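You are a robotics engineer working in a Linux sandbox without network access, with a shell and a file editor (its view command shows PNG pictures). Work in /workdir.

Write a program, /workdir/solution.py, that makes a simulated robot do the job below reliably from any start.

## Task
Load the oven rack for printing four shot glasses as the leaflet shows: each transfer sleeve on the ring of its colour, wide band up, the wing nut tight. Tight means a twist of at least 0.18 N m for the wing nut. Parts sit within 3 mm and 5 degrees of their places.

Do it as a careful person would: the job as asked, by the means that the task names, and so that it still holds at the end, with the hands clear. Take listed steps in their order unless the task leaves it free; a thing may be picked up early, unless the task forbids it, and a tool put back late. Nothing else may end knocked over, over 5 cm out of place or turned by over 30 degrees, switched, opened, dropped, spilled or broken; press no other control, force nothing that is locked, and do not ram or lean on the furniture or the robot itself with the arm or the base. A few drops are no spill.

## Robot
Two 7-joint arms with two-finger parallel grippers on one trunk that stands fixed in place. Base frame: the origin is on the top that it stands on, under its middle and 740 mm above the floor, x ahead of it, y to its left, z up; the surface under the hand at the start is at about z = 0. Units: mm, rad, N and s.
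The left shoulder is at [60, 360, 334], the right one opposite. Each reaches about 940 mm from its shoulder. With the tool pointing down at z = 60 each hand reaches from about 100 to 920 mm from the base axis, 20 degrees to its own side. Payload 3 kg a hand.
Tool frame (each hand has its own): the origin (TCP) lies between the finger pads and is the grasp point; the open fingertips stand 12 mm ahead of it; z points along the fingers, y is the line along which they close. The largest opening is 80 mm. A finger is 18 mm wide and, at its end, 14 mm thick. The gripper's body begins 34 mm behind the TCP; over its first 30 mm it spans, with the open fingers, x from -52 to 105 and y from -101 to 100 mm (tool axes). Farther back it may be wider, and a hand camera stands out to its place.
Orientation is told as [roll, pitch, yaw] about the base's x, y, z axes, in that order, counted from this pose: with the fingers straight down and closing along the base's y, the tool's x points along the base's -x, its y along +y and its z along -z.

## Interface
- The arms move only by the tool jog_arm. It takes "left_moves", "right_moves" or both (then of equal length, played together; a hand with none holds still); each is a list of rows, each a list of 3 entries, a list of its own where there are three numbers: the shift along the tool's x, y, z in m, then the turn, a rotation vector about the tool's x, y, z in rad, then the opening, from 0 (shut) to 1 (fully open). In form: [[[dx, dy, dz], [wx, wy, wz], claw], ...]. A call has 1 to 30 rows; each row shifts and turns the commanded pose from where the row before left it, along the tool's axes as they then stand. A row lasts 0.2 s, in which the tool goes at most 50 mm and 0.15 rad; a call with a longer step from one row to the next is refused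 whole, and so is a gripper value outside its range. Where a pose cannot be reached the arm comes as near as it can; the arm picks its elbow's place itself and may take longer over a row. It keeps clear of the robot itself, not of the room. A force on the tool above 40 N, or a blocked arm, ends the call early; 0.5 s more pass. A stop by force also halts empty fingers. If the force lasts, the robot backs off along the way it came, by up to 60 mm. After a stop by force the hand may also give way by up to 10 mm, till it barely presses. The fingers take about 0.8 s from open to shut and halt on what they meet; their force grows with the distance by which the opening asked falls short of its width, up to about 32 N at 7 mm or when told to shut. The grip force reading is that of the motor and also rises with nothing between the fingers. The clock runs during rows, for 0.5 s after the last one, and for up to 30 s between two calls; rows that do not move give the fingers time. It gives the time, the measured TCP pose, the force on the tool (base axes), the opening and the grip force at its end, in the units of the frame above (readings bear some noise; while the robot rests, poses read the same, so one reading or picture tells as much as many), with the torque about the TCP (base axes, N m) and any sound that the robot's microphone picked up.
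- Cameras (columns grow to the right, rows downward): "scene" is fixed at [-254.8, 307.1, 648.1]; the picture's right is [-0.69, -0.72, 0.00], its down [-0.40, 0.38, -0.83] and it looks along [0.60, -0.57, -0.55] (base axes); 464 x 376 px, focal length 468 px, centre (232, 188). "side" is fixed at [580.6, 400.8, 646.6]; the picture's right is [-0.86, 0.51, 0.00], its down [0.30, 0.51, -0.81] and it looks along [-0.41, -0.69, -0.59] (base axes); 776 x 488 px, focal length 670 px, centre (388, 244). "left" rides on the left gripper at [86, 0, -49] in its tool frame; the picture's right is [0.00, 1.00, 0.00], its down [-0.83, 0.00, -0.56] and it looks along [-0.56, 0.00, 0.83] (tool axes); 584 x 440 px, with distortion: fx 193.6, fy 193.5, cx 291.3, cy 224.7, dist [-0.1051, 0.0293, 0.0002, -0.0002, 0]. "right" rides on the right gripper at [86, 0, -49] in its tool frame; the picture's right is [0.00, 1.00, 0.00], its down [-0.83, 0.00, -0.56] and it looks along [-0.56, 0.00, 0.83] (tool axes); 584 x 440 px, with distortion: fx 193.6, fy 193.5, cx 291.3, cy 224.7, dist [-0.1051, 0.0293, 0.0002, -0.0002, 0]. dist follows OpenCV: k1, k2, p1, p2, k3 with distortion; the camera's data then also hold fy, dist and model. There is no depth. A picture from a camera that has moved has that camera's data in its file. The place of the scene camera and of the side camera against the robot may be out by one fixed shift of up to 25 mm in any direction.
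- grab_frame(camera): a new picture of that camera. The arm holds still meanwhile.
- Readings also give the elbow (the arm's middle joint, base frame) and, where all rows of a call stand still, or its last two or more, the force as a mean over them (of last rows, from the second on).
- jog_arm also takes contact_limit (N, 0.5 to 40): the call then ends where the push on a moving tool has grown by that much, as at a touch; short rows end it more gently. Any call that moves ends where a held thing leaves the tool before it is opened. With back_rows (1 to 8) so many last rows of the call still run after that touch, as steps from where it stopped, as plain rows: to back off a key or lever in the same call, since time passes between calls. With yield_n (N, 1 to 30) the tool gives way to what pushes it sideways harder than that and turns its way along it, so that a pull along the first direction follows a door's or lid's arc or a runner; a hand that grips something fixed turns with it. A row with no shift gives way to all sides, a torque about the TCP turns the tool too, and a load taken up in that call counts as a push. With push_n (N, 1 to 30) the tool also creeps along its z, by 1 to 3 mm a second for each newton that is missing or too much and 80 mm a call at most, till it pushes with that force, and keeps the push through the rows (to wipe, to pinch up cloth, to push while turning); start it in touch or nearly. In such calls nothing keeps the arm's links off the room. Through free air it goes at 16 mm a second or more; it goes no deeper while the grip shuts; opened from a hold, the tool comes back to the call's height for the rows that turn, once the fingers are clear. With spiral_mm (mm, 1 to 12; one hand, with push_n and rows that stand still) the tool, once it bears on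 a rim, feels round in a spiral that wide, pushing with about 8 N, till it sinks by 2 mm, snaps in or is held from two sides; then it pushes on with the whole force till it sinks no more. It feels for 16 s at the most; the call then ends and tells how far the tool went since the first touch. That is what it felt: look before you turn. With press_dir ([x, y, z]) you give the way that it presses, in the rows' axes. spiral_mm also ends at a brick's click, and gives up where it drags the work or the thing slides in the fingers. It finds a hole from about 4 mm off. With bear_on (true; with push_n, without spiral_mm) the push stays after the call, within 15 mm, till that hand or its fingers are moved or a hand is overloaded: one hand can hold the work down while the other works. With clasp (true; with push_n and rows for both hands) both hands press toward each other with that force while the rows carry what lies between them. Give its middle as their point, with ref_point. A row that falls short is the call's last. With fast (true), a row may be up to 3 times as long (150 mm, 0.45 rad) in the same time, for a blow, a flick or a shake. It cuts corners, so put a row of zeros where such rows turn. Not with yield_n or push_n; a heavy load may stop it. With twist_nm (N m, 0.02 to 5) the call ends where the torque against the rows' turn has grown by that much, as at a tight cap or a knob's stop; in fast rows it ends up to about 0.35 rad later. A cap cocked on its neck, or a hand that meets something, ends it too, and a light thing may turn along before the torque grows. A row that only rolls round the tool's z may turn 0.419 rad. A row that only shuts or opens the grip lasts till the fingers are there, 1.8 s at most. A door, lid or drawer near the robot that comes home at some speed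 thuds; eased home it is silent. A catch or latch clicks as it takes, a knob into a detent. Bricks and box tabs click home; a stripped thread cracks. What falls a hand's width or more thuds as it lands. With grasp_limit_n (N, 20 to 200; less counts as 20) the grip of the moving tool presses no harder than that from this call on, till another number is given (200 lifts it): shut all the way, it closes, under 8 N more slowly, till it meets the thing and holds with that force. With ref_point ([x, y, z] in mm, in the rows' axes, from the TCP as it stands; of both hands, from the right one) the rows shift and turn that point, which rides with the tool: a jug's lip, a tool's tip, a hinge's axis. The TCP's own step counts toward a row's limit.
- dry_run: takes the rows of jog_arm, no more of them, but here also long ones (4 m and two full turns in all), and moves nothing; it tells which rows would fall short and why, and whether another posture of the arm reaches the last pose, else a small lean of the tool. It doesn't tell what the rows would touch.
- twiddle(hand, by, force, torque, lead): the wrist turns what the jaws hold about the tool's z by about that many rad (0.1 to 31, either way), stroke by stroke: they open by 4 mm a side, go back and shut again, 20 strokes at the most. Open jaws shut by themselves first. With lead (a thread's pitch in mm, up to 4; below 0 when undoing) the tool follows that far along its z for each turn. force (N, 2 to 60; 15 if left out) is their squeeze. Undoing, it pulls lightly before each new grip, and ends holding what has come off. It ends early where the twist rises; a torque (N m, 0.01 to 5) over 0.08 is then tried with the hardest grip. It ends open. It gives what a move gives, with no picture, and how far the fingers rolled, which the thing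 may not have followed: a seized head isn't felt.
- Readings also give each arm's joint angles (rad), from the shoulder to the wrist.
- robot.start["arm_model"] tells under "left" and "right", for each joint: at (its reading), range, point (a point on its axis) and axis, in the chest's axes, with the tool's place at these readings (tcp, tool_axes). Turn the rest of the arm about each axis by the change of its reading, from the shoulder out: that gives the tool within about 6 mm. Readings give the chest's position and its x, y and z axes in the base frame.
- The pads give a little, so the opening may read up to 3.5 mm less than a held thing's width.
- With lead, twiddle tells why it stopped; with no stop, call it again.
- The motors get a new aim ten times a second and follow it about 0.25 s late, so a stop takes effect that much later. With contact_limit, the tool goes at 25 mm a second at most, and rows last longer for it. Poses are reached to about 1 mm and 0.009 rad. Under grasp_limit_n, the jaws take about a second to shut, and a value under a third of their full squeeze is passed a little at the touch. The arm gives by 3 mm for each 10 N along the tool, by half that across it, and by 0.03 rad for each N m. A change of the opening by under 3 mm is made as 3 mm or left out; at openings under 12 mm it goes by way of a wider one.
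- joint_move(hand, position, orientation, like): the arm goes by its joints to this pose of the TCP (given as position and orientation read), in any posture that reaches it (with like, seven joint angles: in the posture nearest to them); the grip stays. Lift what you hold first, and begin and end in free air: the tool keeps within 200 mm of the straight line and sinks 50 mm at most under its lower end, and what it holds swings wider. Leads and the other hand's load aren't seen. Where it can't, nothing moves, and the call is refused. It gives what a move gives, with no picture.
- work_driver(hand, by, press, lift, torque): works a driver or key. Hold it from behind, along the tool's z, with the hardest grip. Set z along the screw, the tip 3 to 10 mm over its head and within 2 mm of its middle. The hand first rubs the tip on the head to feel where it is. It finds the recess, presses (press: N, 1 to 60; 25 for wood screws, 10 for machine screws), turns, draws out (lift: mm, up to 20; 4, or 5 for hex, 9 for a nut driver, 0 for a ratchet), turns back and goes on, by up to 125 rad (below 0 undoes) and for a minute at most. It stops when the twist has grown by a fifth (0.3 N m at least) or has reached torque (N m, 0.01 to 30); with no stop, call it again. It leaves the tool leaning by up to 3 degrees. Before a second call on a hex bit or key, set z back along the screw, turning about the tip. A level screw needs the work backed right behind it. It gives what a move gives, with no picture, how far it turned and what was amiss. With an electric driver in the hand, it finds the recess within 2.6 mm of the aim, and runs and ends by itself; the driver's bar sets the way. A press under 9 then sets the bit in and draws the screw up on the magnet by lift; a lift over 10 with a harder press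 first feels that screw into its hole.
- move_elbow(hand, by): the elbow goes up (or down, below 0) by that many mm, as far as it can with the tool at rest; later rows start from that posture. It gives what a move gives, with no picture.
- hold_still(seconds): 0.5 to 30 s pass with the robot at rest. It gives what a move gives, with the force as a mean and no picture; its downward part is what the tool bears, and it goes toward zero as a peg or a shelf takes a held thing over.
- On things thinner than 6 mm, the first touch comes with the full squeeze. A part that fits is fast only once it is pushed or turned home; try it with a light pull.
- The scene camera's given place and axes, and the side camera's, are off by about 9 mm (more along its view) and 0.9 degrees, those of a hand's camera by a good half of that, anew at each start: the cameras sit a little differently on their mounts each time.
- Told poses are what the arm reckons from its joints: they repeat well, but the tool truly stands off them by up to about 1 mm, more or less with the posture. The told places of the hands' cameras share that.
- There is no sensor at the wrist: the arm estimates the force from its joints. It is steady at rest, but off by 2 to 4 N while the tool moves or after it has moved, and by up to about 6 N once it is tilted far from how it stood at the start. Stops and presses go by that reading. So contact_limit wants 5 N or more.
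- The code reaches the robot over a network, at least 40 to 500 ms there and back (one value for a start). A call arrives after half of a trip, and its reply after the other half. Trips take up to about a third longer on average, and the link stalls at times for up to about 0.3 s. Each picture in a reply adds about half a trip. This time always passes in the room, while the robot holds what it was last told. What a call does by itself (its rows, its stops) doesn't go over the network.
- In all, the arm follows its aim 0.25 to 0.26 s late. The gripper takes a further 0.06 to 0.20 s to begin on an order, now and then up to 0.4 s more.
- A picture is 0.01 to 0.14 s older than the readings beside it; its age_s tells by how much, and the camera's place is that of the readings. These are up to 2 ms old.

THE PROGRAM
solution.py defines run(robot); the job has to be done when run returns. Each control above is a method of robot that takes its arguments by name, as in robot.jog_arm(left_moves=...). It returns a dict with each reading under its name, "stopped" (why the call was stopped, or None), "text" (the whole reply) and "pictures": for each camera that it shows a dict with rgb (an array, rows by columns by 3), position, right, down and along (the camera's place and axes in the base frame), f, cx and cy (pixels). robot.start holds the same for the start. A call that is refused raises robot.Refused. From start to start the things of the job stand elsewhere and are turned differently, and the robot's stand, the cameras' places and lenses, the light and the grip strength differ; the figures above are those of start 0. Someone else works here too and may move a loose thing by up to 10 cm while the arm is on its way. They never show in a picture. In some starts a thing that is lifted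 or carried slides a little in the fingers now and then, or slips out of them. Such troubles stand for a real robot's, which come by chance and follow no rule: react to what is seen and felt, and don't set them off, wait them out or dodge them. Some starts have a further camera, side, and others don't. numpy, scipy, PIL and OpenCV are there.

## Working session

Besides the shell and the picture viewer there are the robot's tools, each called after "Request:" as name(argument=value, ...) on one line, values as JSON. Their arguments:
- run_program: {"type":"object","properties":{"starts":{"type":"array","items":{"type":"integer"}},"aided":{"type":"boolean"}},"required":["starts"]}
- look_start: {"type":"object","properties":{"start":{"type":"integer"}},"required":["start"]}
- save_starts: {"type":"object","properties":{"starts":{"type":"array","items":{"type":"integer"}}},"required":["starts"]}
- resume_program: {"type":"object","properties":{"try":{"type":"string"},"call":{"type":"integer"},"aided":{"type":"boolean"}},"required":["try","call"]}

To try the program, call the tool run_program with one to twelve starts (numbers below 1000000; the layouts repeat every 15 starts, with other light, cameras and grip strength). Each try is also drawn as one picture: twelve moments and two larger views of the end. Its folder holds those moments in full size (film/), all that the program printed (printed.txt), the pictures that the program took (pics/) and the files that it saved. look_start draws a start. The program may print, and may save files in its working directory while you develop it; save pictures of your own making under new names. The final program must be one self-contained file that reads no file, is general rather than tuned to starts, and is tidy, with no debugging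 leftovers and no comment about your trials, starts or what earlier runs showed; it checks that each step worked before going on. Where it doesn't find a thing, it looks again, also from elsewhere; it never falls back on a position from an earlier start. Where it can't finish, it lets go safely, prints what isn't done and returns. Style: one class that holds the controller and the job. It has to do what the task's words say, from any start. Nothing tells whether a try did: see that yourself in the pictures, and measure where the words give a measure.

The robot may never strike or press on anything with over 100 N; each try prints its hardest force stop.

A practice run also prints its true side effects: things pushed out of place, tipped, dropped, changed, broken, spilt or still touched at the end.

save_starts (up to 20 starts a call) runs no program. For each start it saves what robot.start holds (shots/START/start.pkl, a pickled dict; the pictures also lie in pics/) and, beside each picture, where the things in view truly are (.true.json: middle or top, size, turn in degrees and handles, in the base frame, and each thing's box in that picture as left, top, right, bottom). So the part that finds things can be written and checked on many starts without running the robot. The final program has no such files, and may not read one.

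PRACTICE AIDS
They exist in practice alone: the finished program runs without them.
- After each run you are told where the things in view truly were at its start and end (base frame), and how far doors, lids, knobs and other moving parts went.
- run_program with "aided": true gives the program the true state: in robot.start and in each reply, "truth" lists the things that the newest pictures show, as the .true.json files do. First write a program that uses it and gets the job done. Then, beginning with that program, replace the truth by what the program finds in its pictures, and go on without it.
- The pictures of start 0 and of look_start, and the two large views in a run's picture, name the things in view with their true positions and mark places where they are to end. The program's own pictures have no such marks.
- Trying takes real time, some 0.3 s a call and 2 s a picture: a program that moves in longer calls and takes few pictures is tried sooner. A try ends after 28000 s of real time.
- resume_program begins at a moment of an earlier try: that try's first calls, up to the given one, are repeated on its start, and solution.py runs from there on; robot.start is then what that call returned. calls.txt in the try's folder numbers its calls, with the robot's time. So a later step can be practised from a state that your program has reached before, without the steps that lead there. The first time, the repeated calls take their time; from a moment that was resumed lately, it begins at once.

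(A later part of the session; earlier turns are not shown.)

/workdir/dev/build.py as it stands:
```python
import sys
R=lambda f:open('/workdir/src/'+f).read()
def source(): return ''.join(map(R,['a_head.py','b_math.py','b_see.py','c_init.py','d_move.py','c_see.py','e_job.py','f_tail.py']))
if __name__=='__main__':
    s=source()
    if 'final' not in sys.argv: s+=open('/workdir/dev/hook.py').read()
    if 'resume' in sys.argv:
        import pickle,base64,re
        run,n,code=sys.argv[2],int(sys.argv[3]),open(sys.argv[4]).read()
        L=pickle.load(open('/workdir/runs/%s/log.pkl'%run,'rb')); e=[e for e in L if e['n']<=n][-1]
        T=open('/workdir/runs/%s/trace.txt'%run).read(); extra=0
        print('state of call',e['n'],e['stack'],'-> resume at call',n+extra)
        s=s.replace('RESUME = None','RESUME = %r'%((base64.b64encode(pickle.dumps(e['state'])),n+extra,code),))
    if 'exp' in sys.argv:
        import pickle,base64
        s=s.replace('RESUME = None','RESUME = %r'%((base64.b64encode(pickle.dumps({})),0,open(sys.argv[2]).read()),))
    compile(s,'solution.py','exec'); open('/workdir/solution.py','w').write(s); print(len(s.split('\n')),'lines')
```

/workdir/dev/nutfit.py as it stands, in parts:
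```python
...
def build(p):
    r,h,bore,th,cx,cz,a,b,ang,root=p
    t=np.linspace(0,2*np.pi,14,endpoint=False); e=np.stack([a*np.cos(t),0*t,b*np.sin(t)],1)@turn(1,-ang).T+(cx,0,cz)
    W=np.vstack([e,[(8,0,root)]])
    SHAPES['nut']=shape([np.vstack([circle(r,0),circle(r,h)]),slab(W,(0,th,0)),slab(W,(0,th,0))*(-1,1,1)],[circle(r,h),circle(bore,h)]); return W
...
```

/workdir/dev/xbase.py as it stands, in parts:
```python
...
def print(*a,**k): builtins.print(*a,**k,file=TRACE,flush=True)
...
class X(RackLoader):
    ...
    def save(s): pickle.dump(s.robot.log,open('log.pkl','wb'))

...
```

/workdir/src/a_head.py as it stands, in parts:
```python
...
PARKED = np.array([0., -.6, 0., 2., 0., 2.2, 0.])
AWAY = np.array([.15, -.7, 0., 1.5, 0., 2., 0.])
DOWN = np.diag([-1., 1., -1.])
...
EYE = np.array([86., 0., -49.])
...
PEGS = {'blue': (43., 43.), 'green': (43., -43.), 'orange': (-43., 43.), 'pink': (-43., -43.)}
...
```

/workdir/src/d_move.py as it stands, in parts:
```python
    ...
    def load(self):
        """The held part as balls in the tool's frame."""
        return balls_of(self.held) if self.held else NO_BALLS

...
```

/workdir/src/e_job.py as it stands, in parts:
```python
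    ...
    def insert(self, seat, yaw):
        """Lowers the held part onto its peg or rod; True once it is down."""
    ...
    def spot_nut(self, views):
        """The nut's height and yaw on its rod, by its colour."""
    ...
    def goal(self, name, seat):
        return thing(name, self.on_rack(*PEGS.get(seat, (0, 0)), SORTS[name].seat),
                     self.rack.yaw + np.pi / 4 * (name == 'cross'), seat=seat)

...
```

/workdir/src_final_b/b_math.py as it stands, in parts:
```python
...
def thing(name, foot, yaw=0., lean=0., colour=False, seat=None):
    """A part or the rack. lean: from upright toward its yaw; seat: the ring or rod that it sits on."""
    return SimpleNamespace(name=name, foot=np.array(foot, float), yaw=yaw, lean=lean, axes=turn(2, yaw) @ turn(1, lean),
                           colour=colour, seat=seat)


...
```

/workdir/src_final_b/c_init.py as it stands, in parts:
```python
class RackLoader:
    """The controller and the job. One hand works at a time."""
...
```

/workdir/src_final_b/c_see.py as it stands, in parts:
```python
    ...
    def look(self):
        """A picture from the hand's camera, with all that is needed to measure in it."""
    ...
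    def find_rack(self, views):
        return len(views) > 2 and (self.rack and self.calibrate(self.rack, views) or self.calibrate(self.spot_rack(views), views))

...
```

```bash
cd /workdir/runs/074_start258; ls; ls pics | tail -20; tail -n 230 calls.txt | cut -c1-220
```

```text
calls.txt
film
film.png
pics
printed.txt
solution.py
654_left.json
654_left.png
734_left.json
734_left.png
736_left.json
736_left.png
738_left.json
738_left.png
754_left.json
754_left.png
756_left.json
756_left.png
758_left.json
758_left.png
775_left.json
775_left.png
777_left.json
777_left.png
779_left.json
779_left.png
504 656.6 s joint_move
505 656.7 s grab_frame
506 658.0 s jog_arm
507 658.1 s grab_frame
508 659.9 s jog_arm
509 662.0 s jog_arm
510 663.1 s jog_arm
511 664.3 s jog_arm
512 665.5 s jog_arm
513 665.6 s grab_frame
514 667.3 s joint_move
515 668.5 s jog_arm
516 668.6 s grab_frame
517 670.1 s jog_arm
518 670.2 s grab_frame
519 671.7 s jog_arm
520 672.7 s jog_arm
521 673.7 s jog_arm
522 675.3 s jog_arm
523 677.0 s joint_move
524 677.2 s grab_frame
525 678.8 s joint_move
526 680.1 s joint_move
527 681.4 s joint_move
528 681.5 s grab_frame
529 683.2 s joint_move
530 683.3 s grab_frame
531 684.8 s joint_move
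532 684.9 s grab_frame
533 687.6 s joint_move
534 689.2 s joint_move
535 690.9 s joint_move
536 692.1 s jog_arm
537 692.2 s grab_frame
538 694.3 s jog_arm
539 694.4 s grab_frame
540 695.3 s jog_arm
541 696.8 s jog_arm
542 698.0 s jog_arm
543 699.4 s jog_arm
544 701.4 s jog_arm
545 701.5 s grab_frame
546 703.4 s joint_move
547 705.1 s joint_move
548 705.2 s grab_frame
549 706.5 s jog_arm
550 706.6 s grab_frame
551 707.6 s jog_arm
552 707.7 s grab_frame
553 708.6 s jog_arm
554 708.7 s grab_frame
555 709.6 s jog_arm
556 711.2 s jog_arm
557 712.9 s jog_arm
558 713.0 s grab_frame
559 713.9 s jog_arm
560 715.3 s jog_arm
561 716.3 s jog_arm
562 717.6 s jog_arm
563 717.7 s grab_frame
564 719.4 s joint_move
565 719.5 s grab_frame
566 721.2 s joint_move
567 721.3 s grab_frame
568 722.9 s joint_move
569 723.0 s grab_frame
570 724.7 s joint_move
571 724.9 s grab_frame
572 727.6 s joint_move
573 729.5 s joint_move
574 731.4 s joint_move
575 732.4 s jog_arm
576 732.5 s grab_frame
577 734.6 s jog_arm
578 734.7 s grab_frame
579 735.6 s jog_arm
580 737.1 s jog_arm
581 738.3 s jog_arm
582 739.7 s jog_arm
583 742.0 s jog_arm
584 742.1 s grab_frame
585 744.4 s joint_move
586 746.4 s joint_move
587 748.4 s joint_move
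588 748.5 s grab_frame
589 749.9 s jog_arm
590 750.0 s grab_frame
591 751.7 s jog_arm
592 752.8 s jog_arm
593 753.8 s jog_arm
594 754.6 s jog_arm
595 755.8 s jog_arm
596 756.0 s grab_frame
597 757.7 s joint_move
598 759.3 s joint_move
599 761.0 s joint_move
600 762.2 s jog_arm
601 763.9 s joint_move
602 765.6 s joint_move
603 767.4 s joint_move
604 767.5 s grab_frame
605 769.2 s jog_arm
606 769.3 s grab_frame
607 771.0 s jog_arm
608 771.1 s grab_frame
609 773.1 s jog_arm
610 774.1 s jog_arm
611 776.0 s jog_arm
612 777.2 s jog_arm
613 780.8 s jog_arm
614 782.2 s jog_arm
615 784.6 s jog_arm
616 785.4 s jog_arm
617 786.9 s jog_arm
618 792.3 s jog_arm
619 793.5 s jog_arm
620 795.9 s jog_arm
621 796.7 s jog_arm
622 797.9 s jog_arm
623 803.9 s jog_arm
624 805.5 s jog_arm
625 807.9 s jog_arm
626 808.7 s jog_arm
627 810.1 s jog_arm
628 819.4 s jog_arm
629 820.6 s jog_arm
630 823.0 s jog_arm
631 823.8 s jog_arm
632 825.4 s jog_arm
633 831.0 s jog_arm
634 832.8 s jog_arm
635 835.3 s jog_arm
636 836.1 s jog_arm
637 837.5 s jog_arm
638 843.5 s jog_arm
639 844.7 s jog_arm
640 847.1 s jog_arm
641 847.9 s jog_arm
642 849.3 s jog_arm
643 855.4 s jog_arm
644 856.6 s jog_arm
645 859.0 s jog_arm
646 859.8 s jog_arm
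647 861.0 s jog_arm
648 866.8 s jog_arm
649 868.0 s jog_arm
650 870.4 s jog_arm
651 871.2 s jog_arm
652 872.4 s jog_arm
653 879.2 s jog_arm
654 880.4 s jog_arm
655 882.8 s jog_arm
656 883.8 s jog_arm
657 885.0 s jog_arm
658 890.6 s jog_arm
659 892.4 s jog_arm
660 894.8 s jog_arm
661 895.6 s jog_arm
662 897.0 s jog_arm
663 903.0 s jog_arm
664 904.2 s jog_arm
665 906.6 s jog_arm
666 907.4 s jog_arm
667 908.6 s jog_arm
668 914.2 s jog_arm
669 915.4 s jog_arm
670 917.8 s jog_arm
671 918.6 s jog_arm
672 919.8 s jog_arm
673 925.5 s jog_arm
674 926.8 s jog_arm
675 928.0 s jog_arm
676 929.2 s jog_arm
677 930.4 s jog_arm
678 931.6 s jog_arm
679 932.8 s jog_arm
680 934.2 s jog_arm
681 936.3 s joint_move
682 938.4 s joint_move
683 940.5 s joint_move
684 940.6 s grab_frame
685 942.3 s jog_arm
686 942.4 s grab_frame
687 944.1 s jog_arm
688 944.2 s grab_frame
689 945.5 s jog_arm
690 946.5 s jog_arm
691 948.4 s jog_arm
692 949.6 s jog_arm
693 951.7 s jog_arm
694 952.9 s jog_arm
695 954.1 s jog_arm
696 955.5 s jog_arm
697 956.5 s jog_arm
698 957.7 s jog_arm
699 959.0 s jog_arm
700 960.4 s jog_arm
701 962.5 s joint_move
702 964.7 s joint_move
703 966.9 s joint_move
704 967.1 s grab_frame
705 968.8 s jog_arm
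706 968.9 s grab_frame
707 970.6 s jog_arm
708 970.7 s grab_frame
709 971.8 s jog_arm
710 972.8 s jog_arm
711 974.7 s jog_arm
712 976.1 s jog_arm
713 978.1 s jog_arm
714 979.1 s jog_arm
715 980.3 s jog_arm
716 982.7 s jog_arm
717 983.5 s jog_arm
718 984.8 s jog_arm
719 985.7 s jog_arm
720 986.9 s jog_arm
721 988.1 s jog_arm
722 989.5 s jog_arm
723 990.5 s joint_move
724 990.6 s grab_frame
725 992.3 s jog_arm
726 992.4 s grab_frame
727 994.1 s jog_arm
728 994.2 s grab_frame
729 995.1 s jog_arm
730 997.1 s joint_move
731 999.1 s joint_move
732 1001.0 s joint_move
733 1002.9 s joint_move
```

```bash
cd /workdir; cat src/c_init.py; sed -n 1,200p src/c_see.py; cat dev/hook.py
```

```text
class RackLoader:
    """The controller and the job. One hand works at a time."""

    def __init__(self, robot):
        self.robot, self.now = robot, robot.start
        self.hand, self.held = 'right', None
        self.opening = {hand: 80. for hand in SIDE}
        self.mount = {hand: np.zeros(6) for hand in SIDE}
        self.random = np.random.default_rng(0)
        self.rack, self.home, self.parts, self.clutter, self.wall = None, None, [], UNSEEN, -570.
        self.shifted, self.ground, self.mishaps, self.leeway = np.zeros(2), np.zeros((0, 2)), [], 0.

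    # ---- seeing ----

    def look(self):
        """A picture from the hand's camera, with all that is needed to measure in it."""
        picture = self.robot.grab_frame(camera=self.hand)['pictures'][self.hand]
        rgb = cv2.GaussianBlur(picture['rgb'].astype(np.float32), (0, 0), .6)
        shade = np.log(rgb + 20)
        tcp, axes = self.pose()
        finger = FINGER + [0, self.reading('width') / 2, 0, 1.5]
        robot = [placed(np.vstack([finger, finger * [1, -1, 1, 1]]), axes, tcp), self.other_arm()]
        robot += arm_balls(self.hand, self.reading('joint angles'))[:3]
        told = Rotation.from_matrix(np.stack([picture[key] for key in ('right', 'down', 'along')], 1)).as_matrix()
        view = SimpleNamespace(
            rgb=rgb, told=(picture['position'], told), focal=(picture['f'], picture['fy']), dist=picture['dist'],
            centre=(picture['cx'] - .5, picture['cy'] - .5), robot=np.vstack(robot), load=placed(self.load(), axes, tcp),
            floor=np.median(length(shade[2:] - shade[:-2])), grey=np.median(rgb[::4, ::4]),
            white=np.median(chroma(rgb[::4, ::4]), (0, 1)))
        return remount(view, self.mount[self.hand])

    def views_from(self, stations, origin=(0, 0, 0)):
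        """Pictures from those stations (x, y, z, yaw, pitch in degrees) that the hand can get to."""
        views = []
        for x, y, z, yaw, pitch in stations:
            axes = attitude(np.radians(yaw + np.array([0, -12, 12])), np.radians(pitch))
            points = (np.add(origin, (x, y, z)) - axes @ EYE)[:, None]
            ease, q = self.postures(points, axes, self.opening[self.hand], self.posts())
            if ease.max() > .3 and self.travel(q[(ease - [0, .2, .2]).argmax()]):
                views.append(self.look())
        return views

    def blockers(self, *left_out):
        """The balls of all known parts that may hide something."""
        return np.vstack([NO_BALLS] + [balls_of(part) for part in self.parts
                                       if not any(part is other for other in left_out)])

    def refit(self, item, views, reaches=(4, 2.5, 1.5), rise=.001, tilt=.001):
        """A copy of a thing, moved to where the pictures show it, with the quality of the fit."""
        def stage(view):
            return lambda p: (view, item.foot + p[:3], Rotation.from_rotvec(p[3:] / 50).as_matrix() @ item.axes)

        blockers, found = self.blockers(item), copy(item)
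        views = sorted((view for view in views if in_sight(view, item.foot[None] + 10 * UP)[0]),
                       key=lambda view: length(view.eye - item.foot))[:8] or views[:1]
        spread = (8, 8, rise, tilt, tilt, 8 if item.lean or item.name not in ROUND else .001)
        fitted, found.quality = match([(item.name, blockers, stage(view)) for view in views], spread, reaches)
        put(found, *stage(None)(fitted)[1:])
        return found

    def spot_rack(self, views):
        """Where the four coloured rings most likely lie."""
        layers = [from_above(view, PLATE) for view in views]
        tint = blend([(chroma(rgb) - view.white, weight) for view, (rgb, weight) in zip(views, layers)])
        rings = {}
        for colour in PEGS:
            like = likeness(tint, colour).astype(np.float32)
            rings[colour] = cv2.filter2D(like, -1, disc(24, 36)) - cv2.filter2D(like, -1, disc(39, 47))
        best = (-1, None)
        for yaw in np.radians(np.arange(0, 360, 2)):
            scores = np.array([np.roll(rings[colour], -np.rint(turn(2, yaw)[:2, :2] @ peg / CELL).astype(int), (0, 1))
                               for colour, peg in PEGS.items()])
            score = scores.mean(0) + scores.min(0)
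            if score.max() > best[0]:
                best = score.max(), thing('rack', next(peaks(score, 1, 0))[0], fold(yaw))
        return best[1]

    def rings_agree(self, rack, views):
        """Whether the rings in sight have the colours that they would have with the rack at that place."""
        marks = []
        for view, (colour, peg) in product(views, PEGS.items()):
            points = rack.foot + circle(RING_RADIUS - 5, PLATE, peg) @ rack.axes.T
            rgb = sample(view.rgb, project(view, points))[in_sight(view, points, self.blockers())]
            marks += list(likeness(chroma(rgb) - view.white, colour))
        return np.mean(marks or 0) > .35

    def sight_rack(self, view, rise=.001):
        """Looks whether the rack is still about where it was, and takes over its place."""
        rack = self.refit(self.rack, [view], (8, 6, 4, 2.5, 1.5), rise)
        seen = rack.quality > .4 and self.rings_agree(rack, [view])
        if seen:
            self.move_rack(rack)
        return seen

    def calibrate(self, rack, views):
        """Fits the rack, with its load, and the camera's seat on the hand together; False if they are not borne out."""
        def stage(view, item, mount):
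            return lambda p: (remount(view, mount + p[3:]),
                              rack.foot + (*p[:2], 0) + turn(2, p[2] / 100) @ (item.foot - rack.foot),
                              turn(2, p[2] / 100) @ item.axes)

        before, fits = self.rack, []
        self.move_rack(rack)
        items = [rack] + [part for part in self.parts if part.seat and part.name in ('wrap', 'cross')]
        for tilt in [np.zeros(3), *circle(3.5, 0, count=8)]:
            mount = self.mount[self.hand] + (0, 0, 0, *tilt)
            sights = [(item.name, self.blockers(item), stage(view, item, mount)) for view in views for item in items]
            fits.append((*match(sights, [30] * 3 + [10] * 3 + [2] * 3, (8, 6, 4, 3, 2, 1.5, 1.5)), mount))
            if fits[-1][1] > .55:
                break
        fitted, quality, mount = max(fits, key=lambda fit: fit[1])
        remounted = [remount(view, mount + fitted[3:]) for view in views]
        self.move_rack(thing('rack', rack.foot + (*fitted[:2], 0), rack.yaw + fitted[2] / 100))
        if quality < .4 or not self.rings_agree(self.rack, remounted):
            self.move_rack(before)
            return False
        self.mount[self.hand], views[:] = mount + fitted[3:], remounted
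        return True

    def find_rack(self, views):
        return len(views) > 2 and (self.rack and self.calibrate(self.rack, views) or self.calibrate(self.spot_rack(views), views))

    def move_rack(self, rack):
        """Takes over a new place of the rack, for all that sits on it too."""
        for part in self.parts:
            if part.seat:
                change = rack.axes @ self.rack.axes.T
                put(part, rack.foot + change @ (part.foot - self.rack.foot), change @ part.axes)
        self.rack = rack

    def spot_parts(self, views, name, count):
        """Up to so many parts of a sort that stand on the table: by rim and colour, then by their whole outline."""
        z = {'cross': 2., 'nut': 12.}.get(name, SORTS[name].height)
        inside = blend([(np.dstack([chroma(rgb) - view.white, rgb.mean(2) / view.grey]), weight)
                        for view in views for rgb, weight in [from_above(view, z)]])
        inside = cv2.filter2D(inside.astype(np.float32), -1, disc(0, .8 * SORTS[name].radius))
        tint, grey = inside[..., :2], inside[..., 2]
        colours = np.array([likeness(tint, colour) for colour in PEGS])
        suits = {'glass': (grey > .6) & (length(tint) < .25), 'sleeve': colours.max(0) > .3,
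                 'nut': likeness(tint, 'brass') > .3}.get(name, (grey < .75) & (length(tint) < .3))
        yaws, field = [0.] if name in ROUND else np.arange(0, 2 * np.pi / SORTS[name].fold, .08), edges_from_above(views, z)
        scores = np.array([outline_score(field, thing(name, (0, 0, 0), yaw)) for yaw in yaws])
        score = scores.max(0) * (suits & (self.off_rack(table_points(0)) > 5))
        turned, colour, found, kept = scores.argmax(0), colours.argmax(0), [], []
        for foot, cell in peaks(score, count + 3, 25):
            part = self.refit(thing(name, foot, yaws[turned[cell]], colour=name == 'sleeve' and list(PEGS)[colour[cell]]), views)
            part.quality += .3 * score[cell]
            if score[cell] > .2 and part.quality > (.75 if self.outlying(foot) else .57):
                found.append(part)
        for part in sorted(found, key=lambda part: -part.quality):
            if all(length(part.foot - other.foot) > 25 and (not part.colour or part.colour != other.colour) for other in kept):
                kept.append(part)
        return kept[:count]

    def fallen_fits(self, views, name, lean):
        """Fits of a round part, started with a lean at the free places where its outline shows best."""
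        sort, places, height = SORTS[name], table_points(0), middle_of(lying(name, (0, 0), 0., lean))[2]
        yaws, field = np.arange(0, np.pi, .07), edges_from_above(views, height)
        scores = np.array([outline_score(field, lying(name, (0, 0), yaw, lean)) for yaw in yaws])
        taken = np.vstack([self.blockers(), self.clutter[self.clutter[:, 3] > 2 * height + 12]])[:, :2]
        free = (cKDTree(taken).query(places[..., :2])[0] > sort.radius + 4) & (places[..., 1] > self.wall + sort.radius - 8)
        score, turned = scores.max(0) * (free & ~self.outlying(places) & (self.off_rack(places) > -20)), scores.argmax(0)
        flat = lean == np.pi / 2
        for (middle, cell), along, quarter in product(peaks(score, 16, 12), (-12, 0, 12), range(2 if flat else 4)):
            yaw = yaws[turned[cell]] + quarter * np.pi / 2
            propped = {} if flat and self.off_rack(middle) > 45 else dict(rise=6, tilt=4)
            yield self.refit(lying(name, middle + along * heading(yaw), yaw, lean), views, SEARCH, **propped)

    def spot_fallen(self, views, name):
        """A round part that lies on its side or leans on something, if there is one; takes more pictures of its ends."""
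        fits = [fit for lean in (np.pi / 2, 1., .7) for fit in self.fallen_fits(views, name, lean)]
        part = max(fits, key=lambda fit: fit.quality - .15 * abs(fit.axes[2, 2]))
        if part.quality < .42:
            return []
        views += self.views_from([(*out * heading(part.yaw)[:2], z, 0, 34) for out, z in END_STATIONS], middle_of(part))
        part = self.refit(part, views, **dict(rise=6, tilt=4) if abs(part.axes[2, 2]) > .05 else {})
        colours = sorted(set(PEGS) - {other.colour for other in self.parts}) if name == 'sleeve' else [False]
        way = max(both_ways(part, colours), key=lambda way: self.topness(way, views) + .15 * way.axes[2, 2])
        return [way] if part.quality > .5 + .15 * abs(part.axes[2, 2]) else []

    def spot_dropped_nut(self, views):
        """The nut in whatever way it has come to lie, if it is there: by its colour, then by its outline."""
        brass = blend([(likeness(chroma(rgb) - view.white, 'brass')[..., None], weight)
                       for view in views for rgb, weight in [from_above(view, 10)]])
        score, found = cv2.filter2D(brass[..., 0], -1, disc(0, 14)), []
        for (middle, cell), yaw, lean in product(peaks(score, 2, 40), YAWS[::4], np.radians([0, 90, 126, 170])):
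            nut = thing('nut', middle, yaw, lean)
            put(nut, middle + 10 * (UP - nut.axes[:, 2]), nut.axes @ turn(2, np.pi / 2))
            found.append(self.refit(nut, views, SEARCH, rise=4, tilt=10))
            found[-1].quality += 2 * score[cell]
        nut = max(found, key=lambda fit: fit.quality)
        nut.lean = np.arccos(nut.axes[2, 2])
        upright = thing('nut', nut.foot * (1, 1, nut.foot[2] > 4), nut.yaw)
        return [nut if nut.lean > .55 else upright] if nut.quality > 1.4 else []

    def walls(self, part, views, heights):
        """The chroma and the brightness of a round part's wall at some heights, for each picture that shows it there."""
        for view in views:
            eye = (view.eye - part.foot) @ part.axes - heights[-1] * UP
            rim = (SORTS[part.name].radius + .5) * heading(np.arctan2(eye[1], eye[0]) + np.linspace(-.4, .4, 5))
            points = part.foot + (rim + np.outer(heights, UP)[:, None]) @ part.axes.T
            seen = in_sight(view, points, self.blockers(part))
            if length(eye[:2]) > .3 * length(eye) and seen.mean() > .6:
                rgb = sample(view.rgb, project(view, points))[seen]
                yield chroma(rgb) - view.white, rgb.max(-1).mean() / view.grey

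    def topness(self, part, views):
        """How much a lying part's top looks like one: a sleeve has its wide band there, a glass no shadowed mouth."""
        if part.name == 'sleeve':
            return np.median([likeness(tint, part.colour).mean() for tint, _ in self.walls(part, views, BAND)] or 0)
        points, marks = part.foot + np.array([[(x, y, 80) for y in (-5, 0, 5)] for x in (-8, 10)]) @ part.axes.T, []


# ---------- development hook ----------
import pickle, time, builtins, traceback, copy as _copy
np.set_printoptions(precision=2, suppress=True, linewidth=240)
_T = open('trace.txt', 'w')
def say(*a): builtins.print(*a, file=_T, flush=True)
def _brief(o):
    if isinstance(o, SimpleNamespace):
        if hasattr(o, 'rgb'): return 'view'
        if hasattr(o, 'name'): return '<%s%s %s y%.0f%s%s%s>' % (o.name, ':' + o.colour if getattr(o, 'colour', 0) else '', o.foot, np.degrees(o.yaw), ' tilt%.1f' % np.degrees(np.arccos(min(o.axes[2, 2], 1))) if o.axes[2, 2] < .99999 else '', ' q%.2f' % o.quality if hasattr(o, 'quality') else '', ' @' + o.seat if o.seat else '')
        return '{' + ' '.join('%s=%s' % (k, _brief(v)) for k, v in vars(o).items() if k not in ('q',)) + '}'
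    if isinstance(o, (list, tuple)): return '[' + ' '.join(map(_brief, o)) + ']' if len(o) < 6 else '[%d]' % len(o)
    if isinstance(o, np.ndarray): return str(o) if o.size < 10 and o.ndim < 2 else 'arr%s' % (o.shape,)
    if isinstance(o, (float, np.floating)): return '%.2f' % o
    return str(o)
class Rec:
    def __init__(s, r): s.r = r; s.Refused = r.Refused; s.start = r.start; s.n = 0; s.log = []; s.last = 'right'; s.seen = {}; s.truth = []; s.sounds = []
    def __getattr__(s, name):
        def f(**k):
            cpu = min(time.process_time() - getattr(s, 'cpu0') if 'cpu0' in vars(s) else 0, 30); was = s.ctl.now; t0 = vars(s).get('t0', 0)
            try: o = getattr(s.r, name)(**k)
            except s.r.Refused as e:
                say('      REFUSED', name, k.get('position'), str(e)[:160]); raise
            s.n += 1; s.t0 = o.get('t', t0)
            if name == 'joint_move':
                dq = np.subtract(o[k['hand'] + '_joint angles'], was[k['hand'] + '_joint angles']); extra = o['t'] - t0 - cpu - 1.04 - 1.4 * abs(dq).max(); off = abs(np.subtract(o[k['hand'] + '_joint angles'], k['like'])).max()
                say('      JM extra %.1f cpu %.1f dq %.2f off %.2f' % (extra, cpu, abs(dq).max(), off))
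            if name == 'grab_frame':
                c = s.ctl; s.truth = o.get('truth') or []
                s.log.append(dict(n=s.n, picture=o['pictures'][k['camera']], now={a: b for a, b in c.now.items() if a != 'pictures'}, truth=s.truth, stack=list(STACK),
                                  state=_copy.deepcopy({a: b for a, b in vars(c).items() if a not in ('robot', 'now') and not callable(b)})))
                say('      #%d pic [%d]' % (s.n, len(s.log) - 1))
                for t in [t for t in s.truth if 'yaw' in t and 'tilt' in t]:
                    old = s.seen.setdefault(t['name'], [])
                    if not any(length(np.subtract(t['centre'], p[0])) < 1.8 and abs(t['tilt'] - p[1]) < 2 for p in old):
                        if len(s.log) > 8: say('        TRUTH', t['name'], t['centre'], 'yaw', t['yaw'], 'tilt', t['tilt'], t['foot_top_z'])
                        old.append((t['centre'], t['tilt']))
            else:
                if name == 'dry_run': say('      dry', o.get('text')); return o
                h = k.get('hand') or ('left' if 'left_moves' in k else 'right' if 'right_moves' in k else s.last); s.last = h
                ex = {a: b for a, b in k.items() if a not in ('left_moves', 'right_moves', 'hand', 'position', 'orientation', 'like')}
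                more = {a: b for a, b in o.items() if not a.startswith(('left', 'right', 'chest', 'stop')) and a not in ('t', 'stopped', 'text', 'pictures', 'truth')}
                say('      #%d %s %s t%.0f' % (s.n, name[:5], h[0], o['t']), o[h + '_position'], np.degrees(o[h + '_orientation']).round().astype(int).tolist(), 'F', o[h + '_force'], 'Tz', o[h + '_wrist_torque'][2], 'w', o[h + '_width'], o[h + '_finger_force'],
                    *(['q', np.round(o[h + '_joint angles'], 1).tolist()] if 'like' in k else []), ex or '', ('STOP ' + str(o['stopped'])[:150]) if o['stopped'] else '', more or '')
            s.cpu0 = time.process_time()
            return o
        return f
STACK = []
def _wrap(name, fn):
    def g(self, *a, **k):
        if name in LOUD: say('%s> %s %s' % (' ' * len(STACK), name, ' '.join(map(_brief, a))))
        STACK.append(name); t = time.time()
        try: r = fn(self, *a, **k)
        finally: STACK.pop()
        if not (name == 'refit' and ('survey' in STACK or 'unchanged' in STACK)): say('%s< %s %s = %s%s' % (' ' * len(STACK), name, '' if name in LOUD else ' '.join(map(_brief, a)), _brief(r), ' (%.0fs)' % (time.time() - t) if time.time() - t > 3 else ''))
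        return r
    return g
MUTE = set('floor_ways rings_agree in_place open_seats topness walls reading other_arm load roll pose joints jog line grip on_rack posts room_gap arm_ease postures strokes travel_ease route leg swing travel look blockers off_rack missing seats move_rack goal run has_slid carry_to hangs held_pose'.split())
LOUD = set('rescue plan_next plan_clearing withdraw survey transfer fetch insert deliver tighten shift_rack relay set_down inspect'.split())
for _n, _f in list(vars(RackLoader).items()):
    if callable(_f) and not _n.startswith('_') and _n not in MUTE: setattr(RackLoader, _n, _wrap(_n, _f))
RESUME = None
def run(robot):
    rec = Rec(robot); x = rec.ctl = RackLoader(rec); t = time.time()
    try:
        if RESUME:
            import base64; vars(x).update(pickle.loads(base64.b64decode(RESUME[0]))); rec.n = RESUME[1]; exec(RESUME[2], dict(globals(), x=x, rec=rec))
        else: x.run()
    except Exception: say(traceback.format_exc()); raise
    finally:
        say('END real %.0f s, robot %.0f s, %d calls, %d pics' % (time.time() - t, x.now['t'], rec.n, len(rec.log)))
        pickle.dump(rec.log, open('log.pkl', 'wb')); pickle.dump({a: b for a, b in vars(x).items() if a not in ('robot', 'now') and not callable(b)}, open('state.pkl', 'wb'))
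```

```bash
cd /workdir/runs/074_start258/pics; python - <<'E'
from PIL import Image
fs=['650','652','654','734','736','738','754','756','758','775','777','779']
import os
fs=[f for f in sorted(os.listdir('.')) if f.endswith('left.png')][-12:]
print(fs)
W=Image.new('RGB',(3*500,4*330))
for i,f in enumerate(fs):
    im=Image.open(f).crop((192,170,392,302)).resize((500,330),Image.LANCZOS)
    W.paste(im,(i%3*500,i//3*330))
W.save('/tmp/v.png')
E
```

```text
['650_left.png', '652_left.png', '654_left.png', '734_left.png', '736_left.png', '738_left.png', '754_left.png', '756_left.png', '758_left.png', '775_left.png', '777_left.png', '779_left.png']
```

View /tmp/v.png

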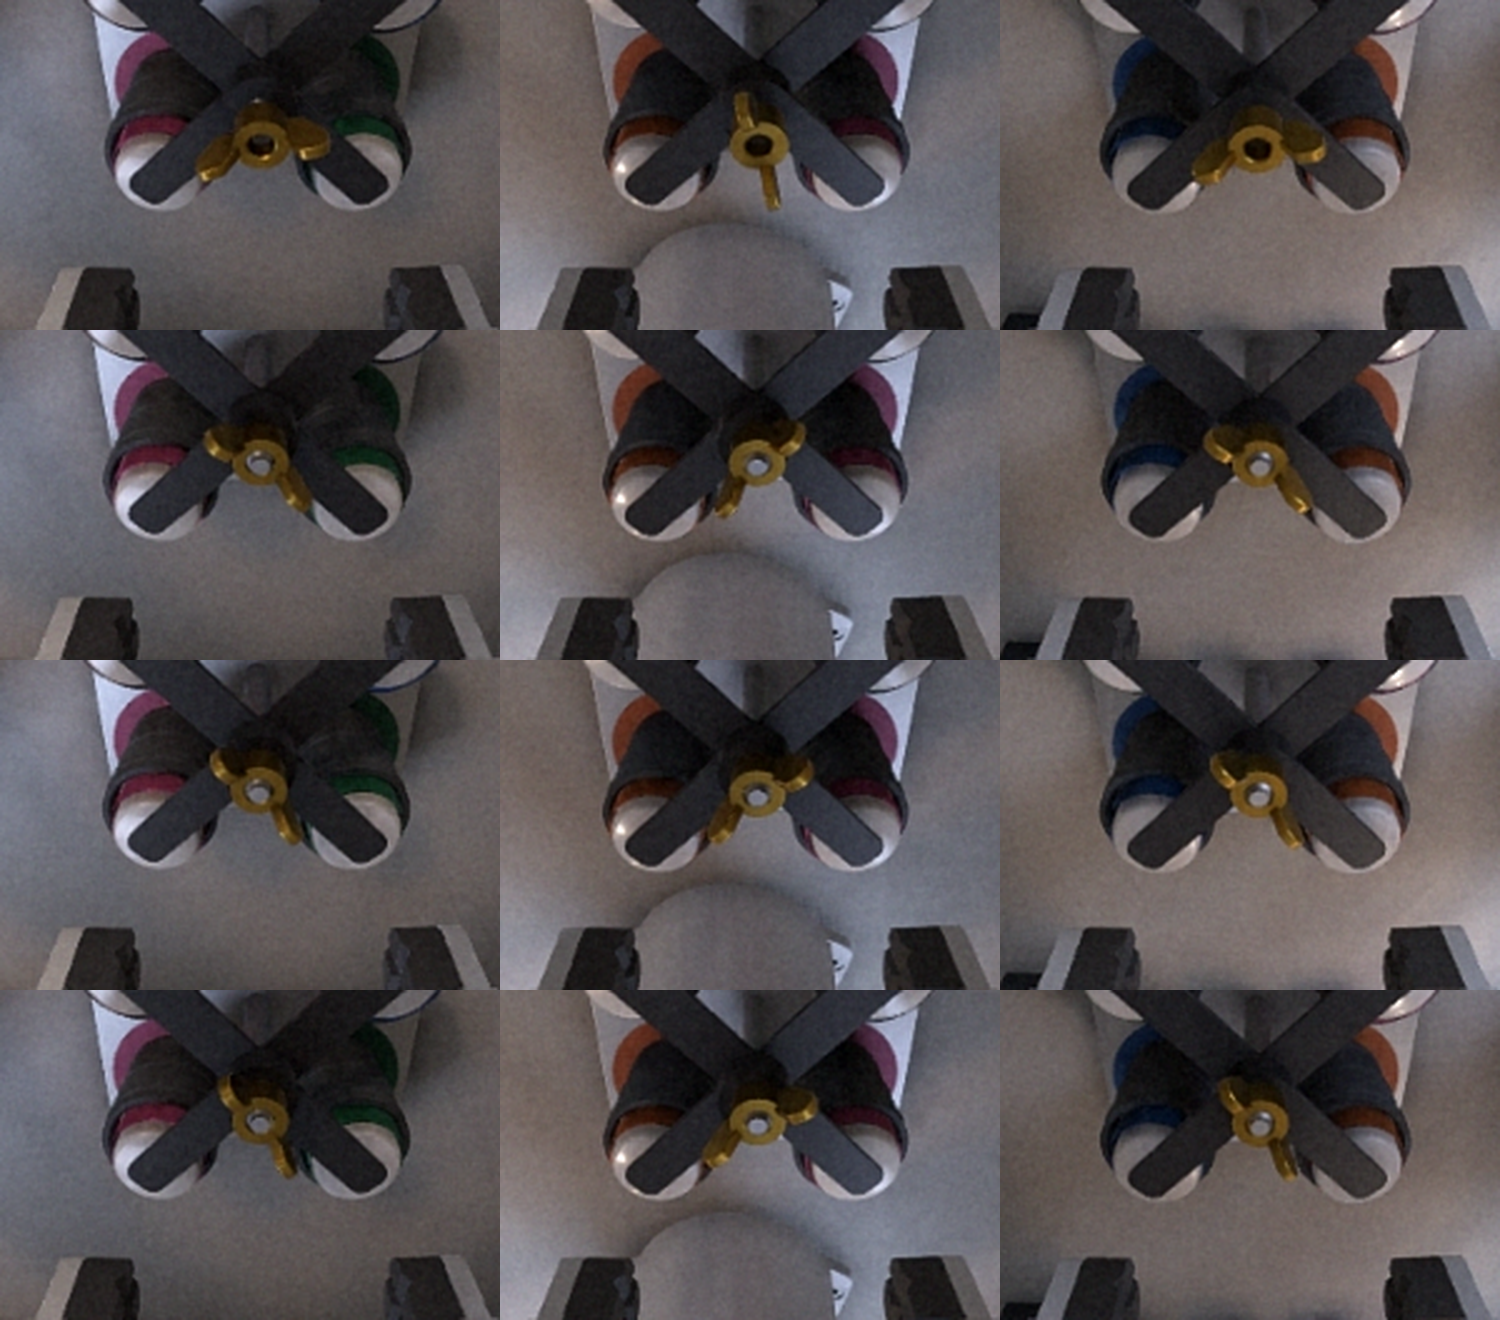

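```bash
cd /workdir; cat runs/074_start258/pics/650_left.json; grep -n "BRASS" -A3 src/b_*.py | head -30; cat > /tmp/nut.py <<'E'
import sys, json, os, glob, numpy as np
sys.path.insert(0,'/workdir/dev')
import build
G={}; exec(build.source(),G); globals().update({k:v for k,v in G.items() if not k.startswith('__')})
from PIL import Image
def view_of(x, f):
    j=json.load(open(f[:-4]+'.json')); j=dict(j); j['rgb']=np.array(Image.open(f).convert('RGB'))
    for k in ('position','right','down','along'): j[k]=np.array(j[k],float)
    cam=np.stack([j['right'],j['down'],j['along']],1)
    rel=np.array([[0,1,0],[-.83,0,-.56],[-.56,0,.83]]).T
    axes=Rotation.from_matrix(cam@np.linalg.inv(rel)).as_matrix(); tcp=j['position']-axes@EYE
    x.now={'left_position':tcp,'left_orientation':Rotation.from_matrix(axes@DOWN).as_euler('xyz'),'left_width':56.,'left_joint angles':PARKED,'right_joint angles':AWAY}
    x.robot=SimpleNamespace(grab_frame=lambda camera:{'pictures':{'left':j}})
    return x.look()
def go(run, rack):
    x=RackLoader(SimpleNamespace(start={})); x.hand='left'
    x.rack=thing('rack',(rack[0],rack[1],0),np.radians(rack[2]+90))
    x.parts=[x.goal(n,s) for n in ('glass','sleeve','wrap') for s in PEGS]+[x.goal('cross','rod'),x.goal('nut','rod')]
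    fs=sorted(glob.glob('/workdir/runs/%s/pics/*_left.png'%run))
    fs=[f for f in fs if not os.path.basename(f).startswith('000')]
    out=[]
    for i in range(0,len(fs)-2,3):
        views=[view_of(x,f) for f in fs[i:i+3]]
        if i==0: ok=x.find_rack(views)
        out.append(x.spot_nut(views))
    print(run,ok,x.rack.foot.round(1),x.mount['left'].round(1),[(n.foot[2],round(np.degrees(n.yaw))) for n in out],flush=True)
    return x,fs
if __name__=='__main__':
  for s,r in {254:(283,-391,-87),255:(255,-265,-90),256:(291,-394,-93),257:(271,-268,-93),258:(282,-380,-91),259:(286,-397,-93),260:(283,-383,-93),261:(283,-398,-84),262:(270,-290,-82),263:(275,-371,-93),264:(263,-368,-91),266:(293,-383,-89)}.items():
    go('074_start%d'%s,r)
E
python /tmp/nut.py
```

```text
{"position": [280.5, -294.6, 237.3], "right": [1.0, -0.0047, 0.0016], "down": [-0.0047, -0.8292, 0.5589], "along": [-0.0013, -0.5589, -0.8292], "f": 193.6, "cx": 291.3, "cy": 224.7, "fy": 193.5, "dist": [-0.1051, 0.0293, 0.0002, -0.0002, 0], "model": "radial", "age_s": 0.044}src/b_see.py:72:BRASS = np.vstack([circle(6.6, 12, count=12), [(side * x, 0, z) for side in (-1, 1) for x, z in
src/b_see.py-73-                                               ((11, 8), (11, 15), (14, 10), (14, 18), (17, 12), (17, 19), (18.5, 16))]])
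src/b_see.py-74-ROUND = ('glass', 'sleeve', 'wrap')
src/b_see.py-75-SHAPES = {
074_start254 True [ 281.1 -391.1    0. ] [ 3.   4.   1.3 -0.1 -1.3  0.7] [(np.float64(111.0), 26), (np.float64(104.0), 149)]
074_start255 True [ 255.9 -264.4    0. ] [-0.6  1.6 -3.2  0.1  0.5  0.3] [(np.float64(111.0), 178), (np.float64(104.0), 117)]
074_start256 True [ 292.3 -394.5    0. ] [-1.   3.5  0.9  1.4 -0.4 -0.4] [(np.float64(112.0), 9), (np.float64(105.0), 135)]
074_start257 True [ 270.9 -268.7    0. ] [-2.4 -2.   0.9  0.3  0.4 -0.3] [(np.float64(109.5), 178), (np.float64(104.5), 126)]
074_start258 True [ 281.2 -379.7    0. ] [-2.1  4.6 -7.4  0.3 -0.8 -0.3] [(np.float64(111.5), 14), (np.float64(104.0), 143), (np.float64(104.0), 132), (np.float64(104.0), 123)]
074_start259 True [ 287.2 -397.8    0. ] [ 0.7  2.6 -0.3  0.6  0.9 -1.6] [(np.float64(111.5), 152), (np.float64(104.0), 83)]
074_start260 True [ 283.  -384.5    0. ] [ 2.9  0.4 -5.2  0.3  0.6  0. ] [(np.float64(111.0), 163), (np.float64(104.0), 120)]
074_start261 True [ 283.2 -398.     0. ] [-0.9 -2.2 11.4 -0.9 -0.2  0. ] [(np.float64(110.0), 140), (np.float64(104.0), 86)]
074_start262 True [ 269.8 -289.7    0. ] [-0.3  2.  -9.5  0.2 -0.  -0. ] [(np.float64(112.0), 178), (np.float64(104.5), 123)]
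074_start263 True [ 275.6 -371.5    0. ] [ 3.1  3.2 -1.8  0.4 -0.6  0.1] [(np.float64(112.0), 17), (np.float64(104.5), 152)]
074_start264 True [ 262.1 -368.5    0. ] [-1.2  3.6 13.3 -0.6  0.9 -0.9] [(np.float64(112.0), 158), (np.float64(104.0), 106)]
074_start266 True [ 292.3 -383.     0. ] [ 1.9 -0.8  7.5  0.6  0.1 -0.1] [(np.float64(112.5), 166), (np.float64(105.0), 106)]
```

```bash
cd /workdir; cat > /tmp/nut2.py <<'E'
exec(open('/tmp/nut.py').read().split("if __name__")[0])
x,fs=go('074_start258',(282,-380,-91))
x.mount['left']=np.zeros(6)
print('no mount',[ (x.spot_nut([view_of(x,f) for f in fs[i:i+3]]).foot[2]) for i in range(0,12,3)])
rng=np.random.default_rng(1)
for k in range(10):
    go('074_start258',np.array((282,-380,-91))+rng.normal(0,(1.5,1.5,.7)))
E
python /tmp/nut2.py 2>&1 | sed 's/np.float64//g'
```

```text
074_start258 True [ 281.2 -379.7    0. ] [-2.1  4.6 -7.4  0.3 -0.8 -0.3] [((111.5), 14), ((104.0), 143), ((104.0), 132), ((104.0), 123)]
no mount [(101.5), (93.5), (94.5), (93.5)]
074_start258 True [ 281.2 -379.7    0. ] [-2.1  4.6 -7.4  0.3 -0.8 -0.3] [((111.5), 14), ((104.0), 143), ((104.0), 132), ((104.0), 123)]
074_start258 True [ 281.2 -379.7    0. ] [-2.1  4.6 -7.4  0.3 -0.8 -0.3] [((111.5), 14), ((104.0), 143), ((104.0), 132), ((104.0), 123)]
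074_start258 True [ 281.2 -379.7    0. ] [-2.   4.6 -7.4  0.3 -0.8 -0.3] [((111.5), 14), ((104.0), 143), ((104.0), 132), ((104.0), 123)]
074_start258 True [ 281.2 -379.7    0. ] [-2.   4.7 -7.3  0.3 -0.8 -0.3] [((111.5), 14), ((104.0), 143), ((104.0), 132), ((104.0), 123)]
074_start258 True [ 281.2 -379.7    0. ] [-2.   4.6 -7.4  0.3 -0.8 -0.3] [((111.5), 14), ((104.0), 143), ((104.0), 132), ((104.0), 123)]
074_start258 True [ 281.2 -379.7    0. ] [-2.1  4.6 -7.3  0.3 -0.8 -0.3] [((111.5), 14), ((104.0), 143), ((104.0), 132), ((104.0), 123)]
074_start258 True [ 281.2 -379.7    0. ] [-2.   4.6 -7.4  0.2 -0.8 -0.3] [((111.5), 14), ((104.0), 143), ((104.0), 132), ((104.0), 123)]
074_start258 True [ 281.2 -379.7    0. ] [-2.1  4.6 -7.3  0.3 -0.8 -0.3] [((111.5), 14), ((104.0), 143), ((104.0), 132), ((104.0), 123)]
074_start258 True [ 281.2 -379.6    0. ] [-2.   4.6 -7.4  0.2 -0.8 -0.3] [((111.5), 14), ((104.0), 143), ((104.0), 132), ((104.0), 123)]
074_start258 True [ 281.2 -379.7    0. ] [-2.   4.6 -7.4  0.3 -0.8 -0.3] [((111.5), 14), ((104.0), 143), ((104.0), 132), ((104.0), 123)]
```

```bash
cd /workdir/runs; for d in $(ls -d 05[4-9]_* 06*_* 2>/dev/null); do [ -f $d/trace.txt ] && echo "$d $(grep -a 'spot_nut' $d/trace.txt | sed 's/.*= <nut \[//; s/\].*//' | awk '{printf "%s ", $3}') | $(grep -a 'sight_rack\|< refit <rack' $d/trace.txt | grep -a 'refit' | tail -1 | sed 's/.*= <rack//')"; done | grep -v '  | $' | head -70
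```

```text
054_start170 112.06 104.56  |  [ 277.1  -381.4     0.56] y-3 q0.75>
054_start171 110.08 103.58  |  [ 277.47 -399.26    0.08] y4 q0.81>
054_start172 111.03 103.03  |  [ 270.7  -292.15    0.03] y8 q0.80>
054_start173 113.68 107.18  |  [ 274.69 -370.18    2.68] y-3 q0.64>
054_start174 111.62 104.12  |  [ 263.2  -367.78    0.62] y-1 q0.76>
054_start175 108.76 104.26  |  [ 281.76 -387.09    0.76] y-3 q0.81>
054_start176 111.97 104.97  |  [ 292.53 -383.19    0.97] y1 q0.80>
054_start177 112.56 105.06  |  [ 284.29 -394.47    1.56] y-4 q0.84>
054_start178 112.42 104.42  |  [ 281.89 -384.12    0.42] y-2 q0.81>
054_start179 113.21 105.21  |  [ 276.02 -364.21    1.71] y3 q0.73>
054_start180 112.07 104.57  |  [ 255.85 -264.22    0.57] y-0 q0.77>
054_start181 109.24 104.74  |  [ 291.77 -397.06    0.24] y-4 q0.84>
055_start182  |  [ 271.79 -267.9     0.52] y-3 q0.87>
055_start183 110.53 103.03  |  [ 280.18 -380.68    0.03] y2 q0.82>
055_start184 111.19 103.69  |  [ 285.21 -396.16    0.19] y-3 q0.81>
055_start185 111.81 103.81  |  [ 282.32 -384.43    0.31] y-3 q0.80>
055_start186 111.61 104.11  |  [ 277.08 -396.33    0.11] y4 q0.80>
055_start187 111.82 104.32  |  [ 272.19 -291.01    0.32] y8 q0.80>
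055_start188 111.86 104.36  |  [ 274.51 -371.68    0.36] y-3 q0.79>
055_start189 111.89 104.39  |  [ 263.33 -366.85   -0.11] y0 q0.82>
055_start190 112.07 103.57  |  [ 283.53 -387.      0.57] y-2 q0.84>
055_start191 109.53 105.03  |  [ 292.96 -384.83    0.03] y1 q0.80>
055_start192 112.72 104.72  |  [ 283.04 -390.93    1.22] y-3 q0.79>
055_start193 112.38 104.38  |  [ 271.09 -393.02    0.38] y2 q0.81>
056_start182  |  [ 271.26 -267.52    1.  ] y-2 q0.60>
057_start194 112.43 104.43  |  [ 283.64 -393.86    0.43] y3 q0.81>
057_start195 112.18 104.18  |  [ 255.83 -265.47    0.18] y-0 q0.76>
057_start196 111.78 103.78  |  [ 292.06 -398.24    0.28] y-3 q0.81>
057_start197  |  [ 274.41 -272.43    1.68] y-3 q0.90>
057_start198 111.93 104.43  |  [ 281.26 -380.85    0.43] y3 q0.79>
057_start199 112.12 104.62  |  [ 285.   -396.45    0.62] y-2 q0.79>
057_start200 112.7 104.7  |  [ 281.22 -380.8     1.2 ] y-2 q0.81>
057_start201 111.42 103.42  |  [ 277.7  -396.87    0.42] y5 q0.77>
057_start202 111.91 104.41  |  [ 273.24 -291.83    0.41] y9 q0.80>
057_start203 112.7 105.2  |  [ 275.06 -368.86    0.7 ] y-3 q0.79>
057_start204 112.64 104.64  |  [ 260.66 -366.74    0.64] y-0 q0.82>
057_start205 109.84 104.34  |  [ 282.1  -386.59    0.34] y-3 q0.83>
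058_start197  |  [ 274.42 -272.39    1.98] y-3 q0.92>
059_start81  |  [ 277.57 -394.99    2.19] y5 q0.82>
059_start82  |  [ 272.14 -291.63    0.82] y9 q0.86>
059_start83  |  [ 274.74 -369.49    0.84] y-3 q0.74>
059_start84  |  [ 262.22 -367.41    1.26] y-1 q0.90>
059_start85  |  [ 281.98 -383.93    1.47] y-3 q0.80>
059_start86  |  [ 292.17 -383.82    0.6 ] y1 q0.90>
059_start87  |  [ 282.79 -389.88    3.47] y-3 q0.80>
059_start88  |  [ 281.16 -383.72    1.05] y-1 q0.81>
059_start89  |  [ 283.54 -392.16    0.17] y3 q0.75>
059_start90  |  [ 254.48 -265.16    0.41] y-0 q0.82>
064_start86  |  [ 292.28 -383.82    0.53] y1 q0.87>
065_start90  |  [ 254.63 -264.75    0.22] y-0 q0.82>
066_start90  |  [ 254.74 -265.03    0.41] y-0 q0.83>
069_start228 111.12 103.62  |  [ 279.17 -380.46    0.12] y-0 q0.78>
```

```bash
cd /workdir; cat > /tmp/nut3.py <<'E'
src=open('/tmp/nut.py').read().split("if __name__")[0].replace("(rack[0],rack[1],0)","(rack[0],rack[1],rack[3])")
exec(src)
for z in (0,1,1.5,2,2.5,3,3.5,4):
    go('074_start258',(282,-380,-91,z))
E
python /tmp/nut3.py 2>&1 | sed 's/np.float64//g'
```

```text
074_start258 True [ 281.2 -379.7    0. ] [-2.1  4.6 -7.4  0.3 -0.8 -0.3] [((111.5), 14), ((104.0), 143), ((104.0), 132), ((104.0), 123)]
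074_start258 True [ 281.2 -379.7    1. ] [-2.1  5.2 -8.2  0.3 -0.8 -0.3] [((112.5), 14), ((105.0), 143), ((105.0), 132), ((105.0), 123)]
074_start258 True [ 281.2 -379.7    1.5] [-2.   5.5 -8.6  0.3 -0.8 -0.3] [((113.0), 14), ((105.5), 143), ((105.5), 132), ((105.5), 123)]
074_start258 True [ 281.2 -379.7    2. ] [-2.1  5.7 -9.   0.3 -0.8 -0.3] [((113.5), 14), ((106.0), 143), ((106.0), 132), ((106.0), 123)]
074_start258 True [ 281.2 -379.7    2.5] [-2.1  6.  -9.4  0.3 -0.8 -0.3] [((114.0), 14), ((106.5), 143), ((106.5), 132), ((106.5), 123)]
074_start258 True [ 281.2 -379.7    3. ] [-2.1  6.3 -9.8  0.3 -0.8 -0.3] [((114.5), 14), ((107.0), 143), ((107.0), 132), ((107.0), 123)]
074_start258 True [ 281.2 -379.7    3.5] [ -2.1   6.6 -10.2   0.3  -0.8  -0.3] [((115.0), 14), ((107.5), 143), ((107.5), 132), ((107.5), 123)]
074_start258 True [ 281.2 -379.7    4. ] [ -2.    6.9 -10.7   0.3  -0.8  -0.3] [((115.5), 14), ((108.0), 143), ((108.0), 132), ((108.0), 123)]
```

```bash
cd /workdir; cp solution.py solution_final_c.py; cp -r src src_final_c; python dev/build.py
```

```text
1786 lines
```

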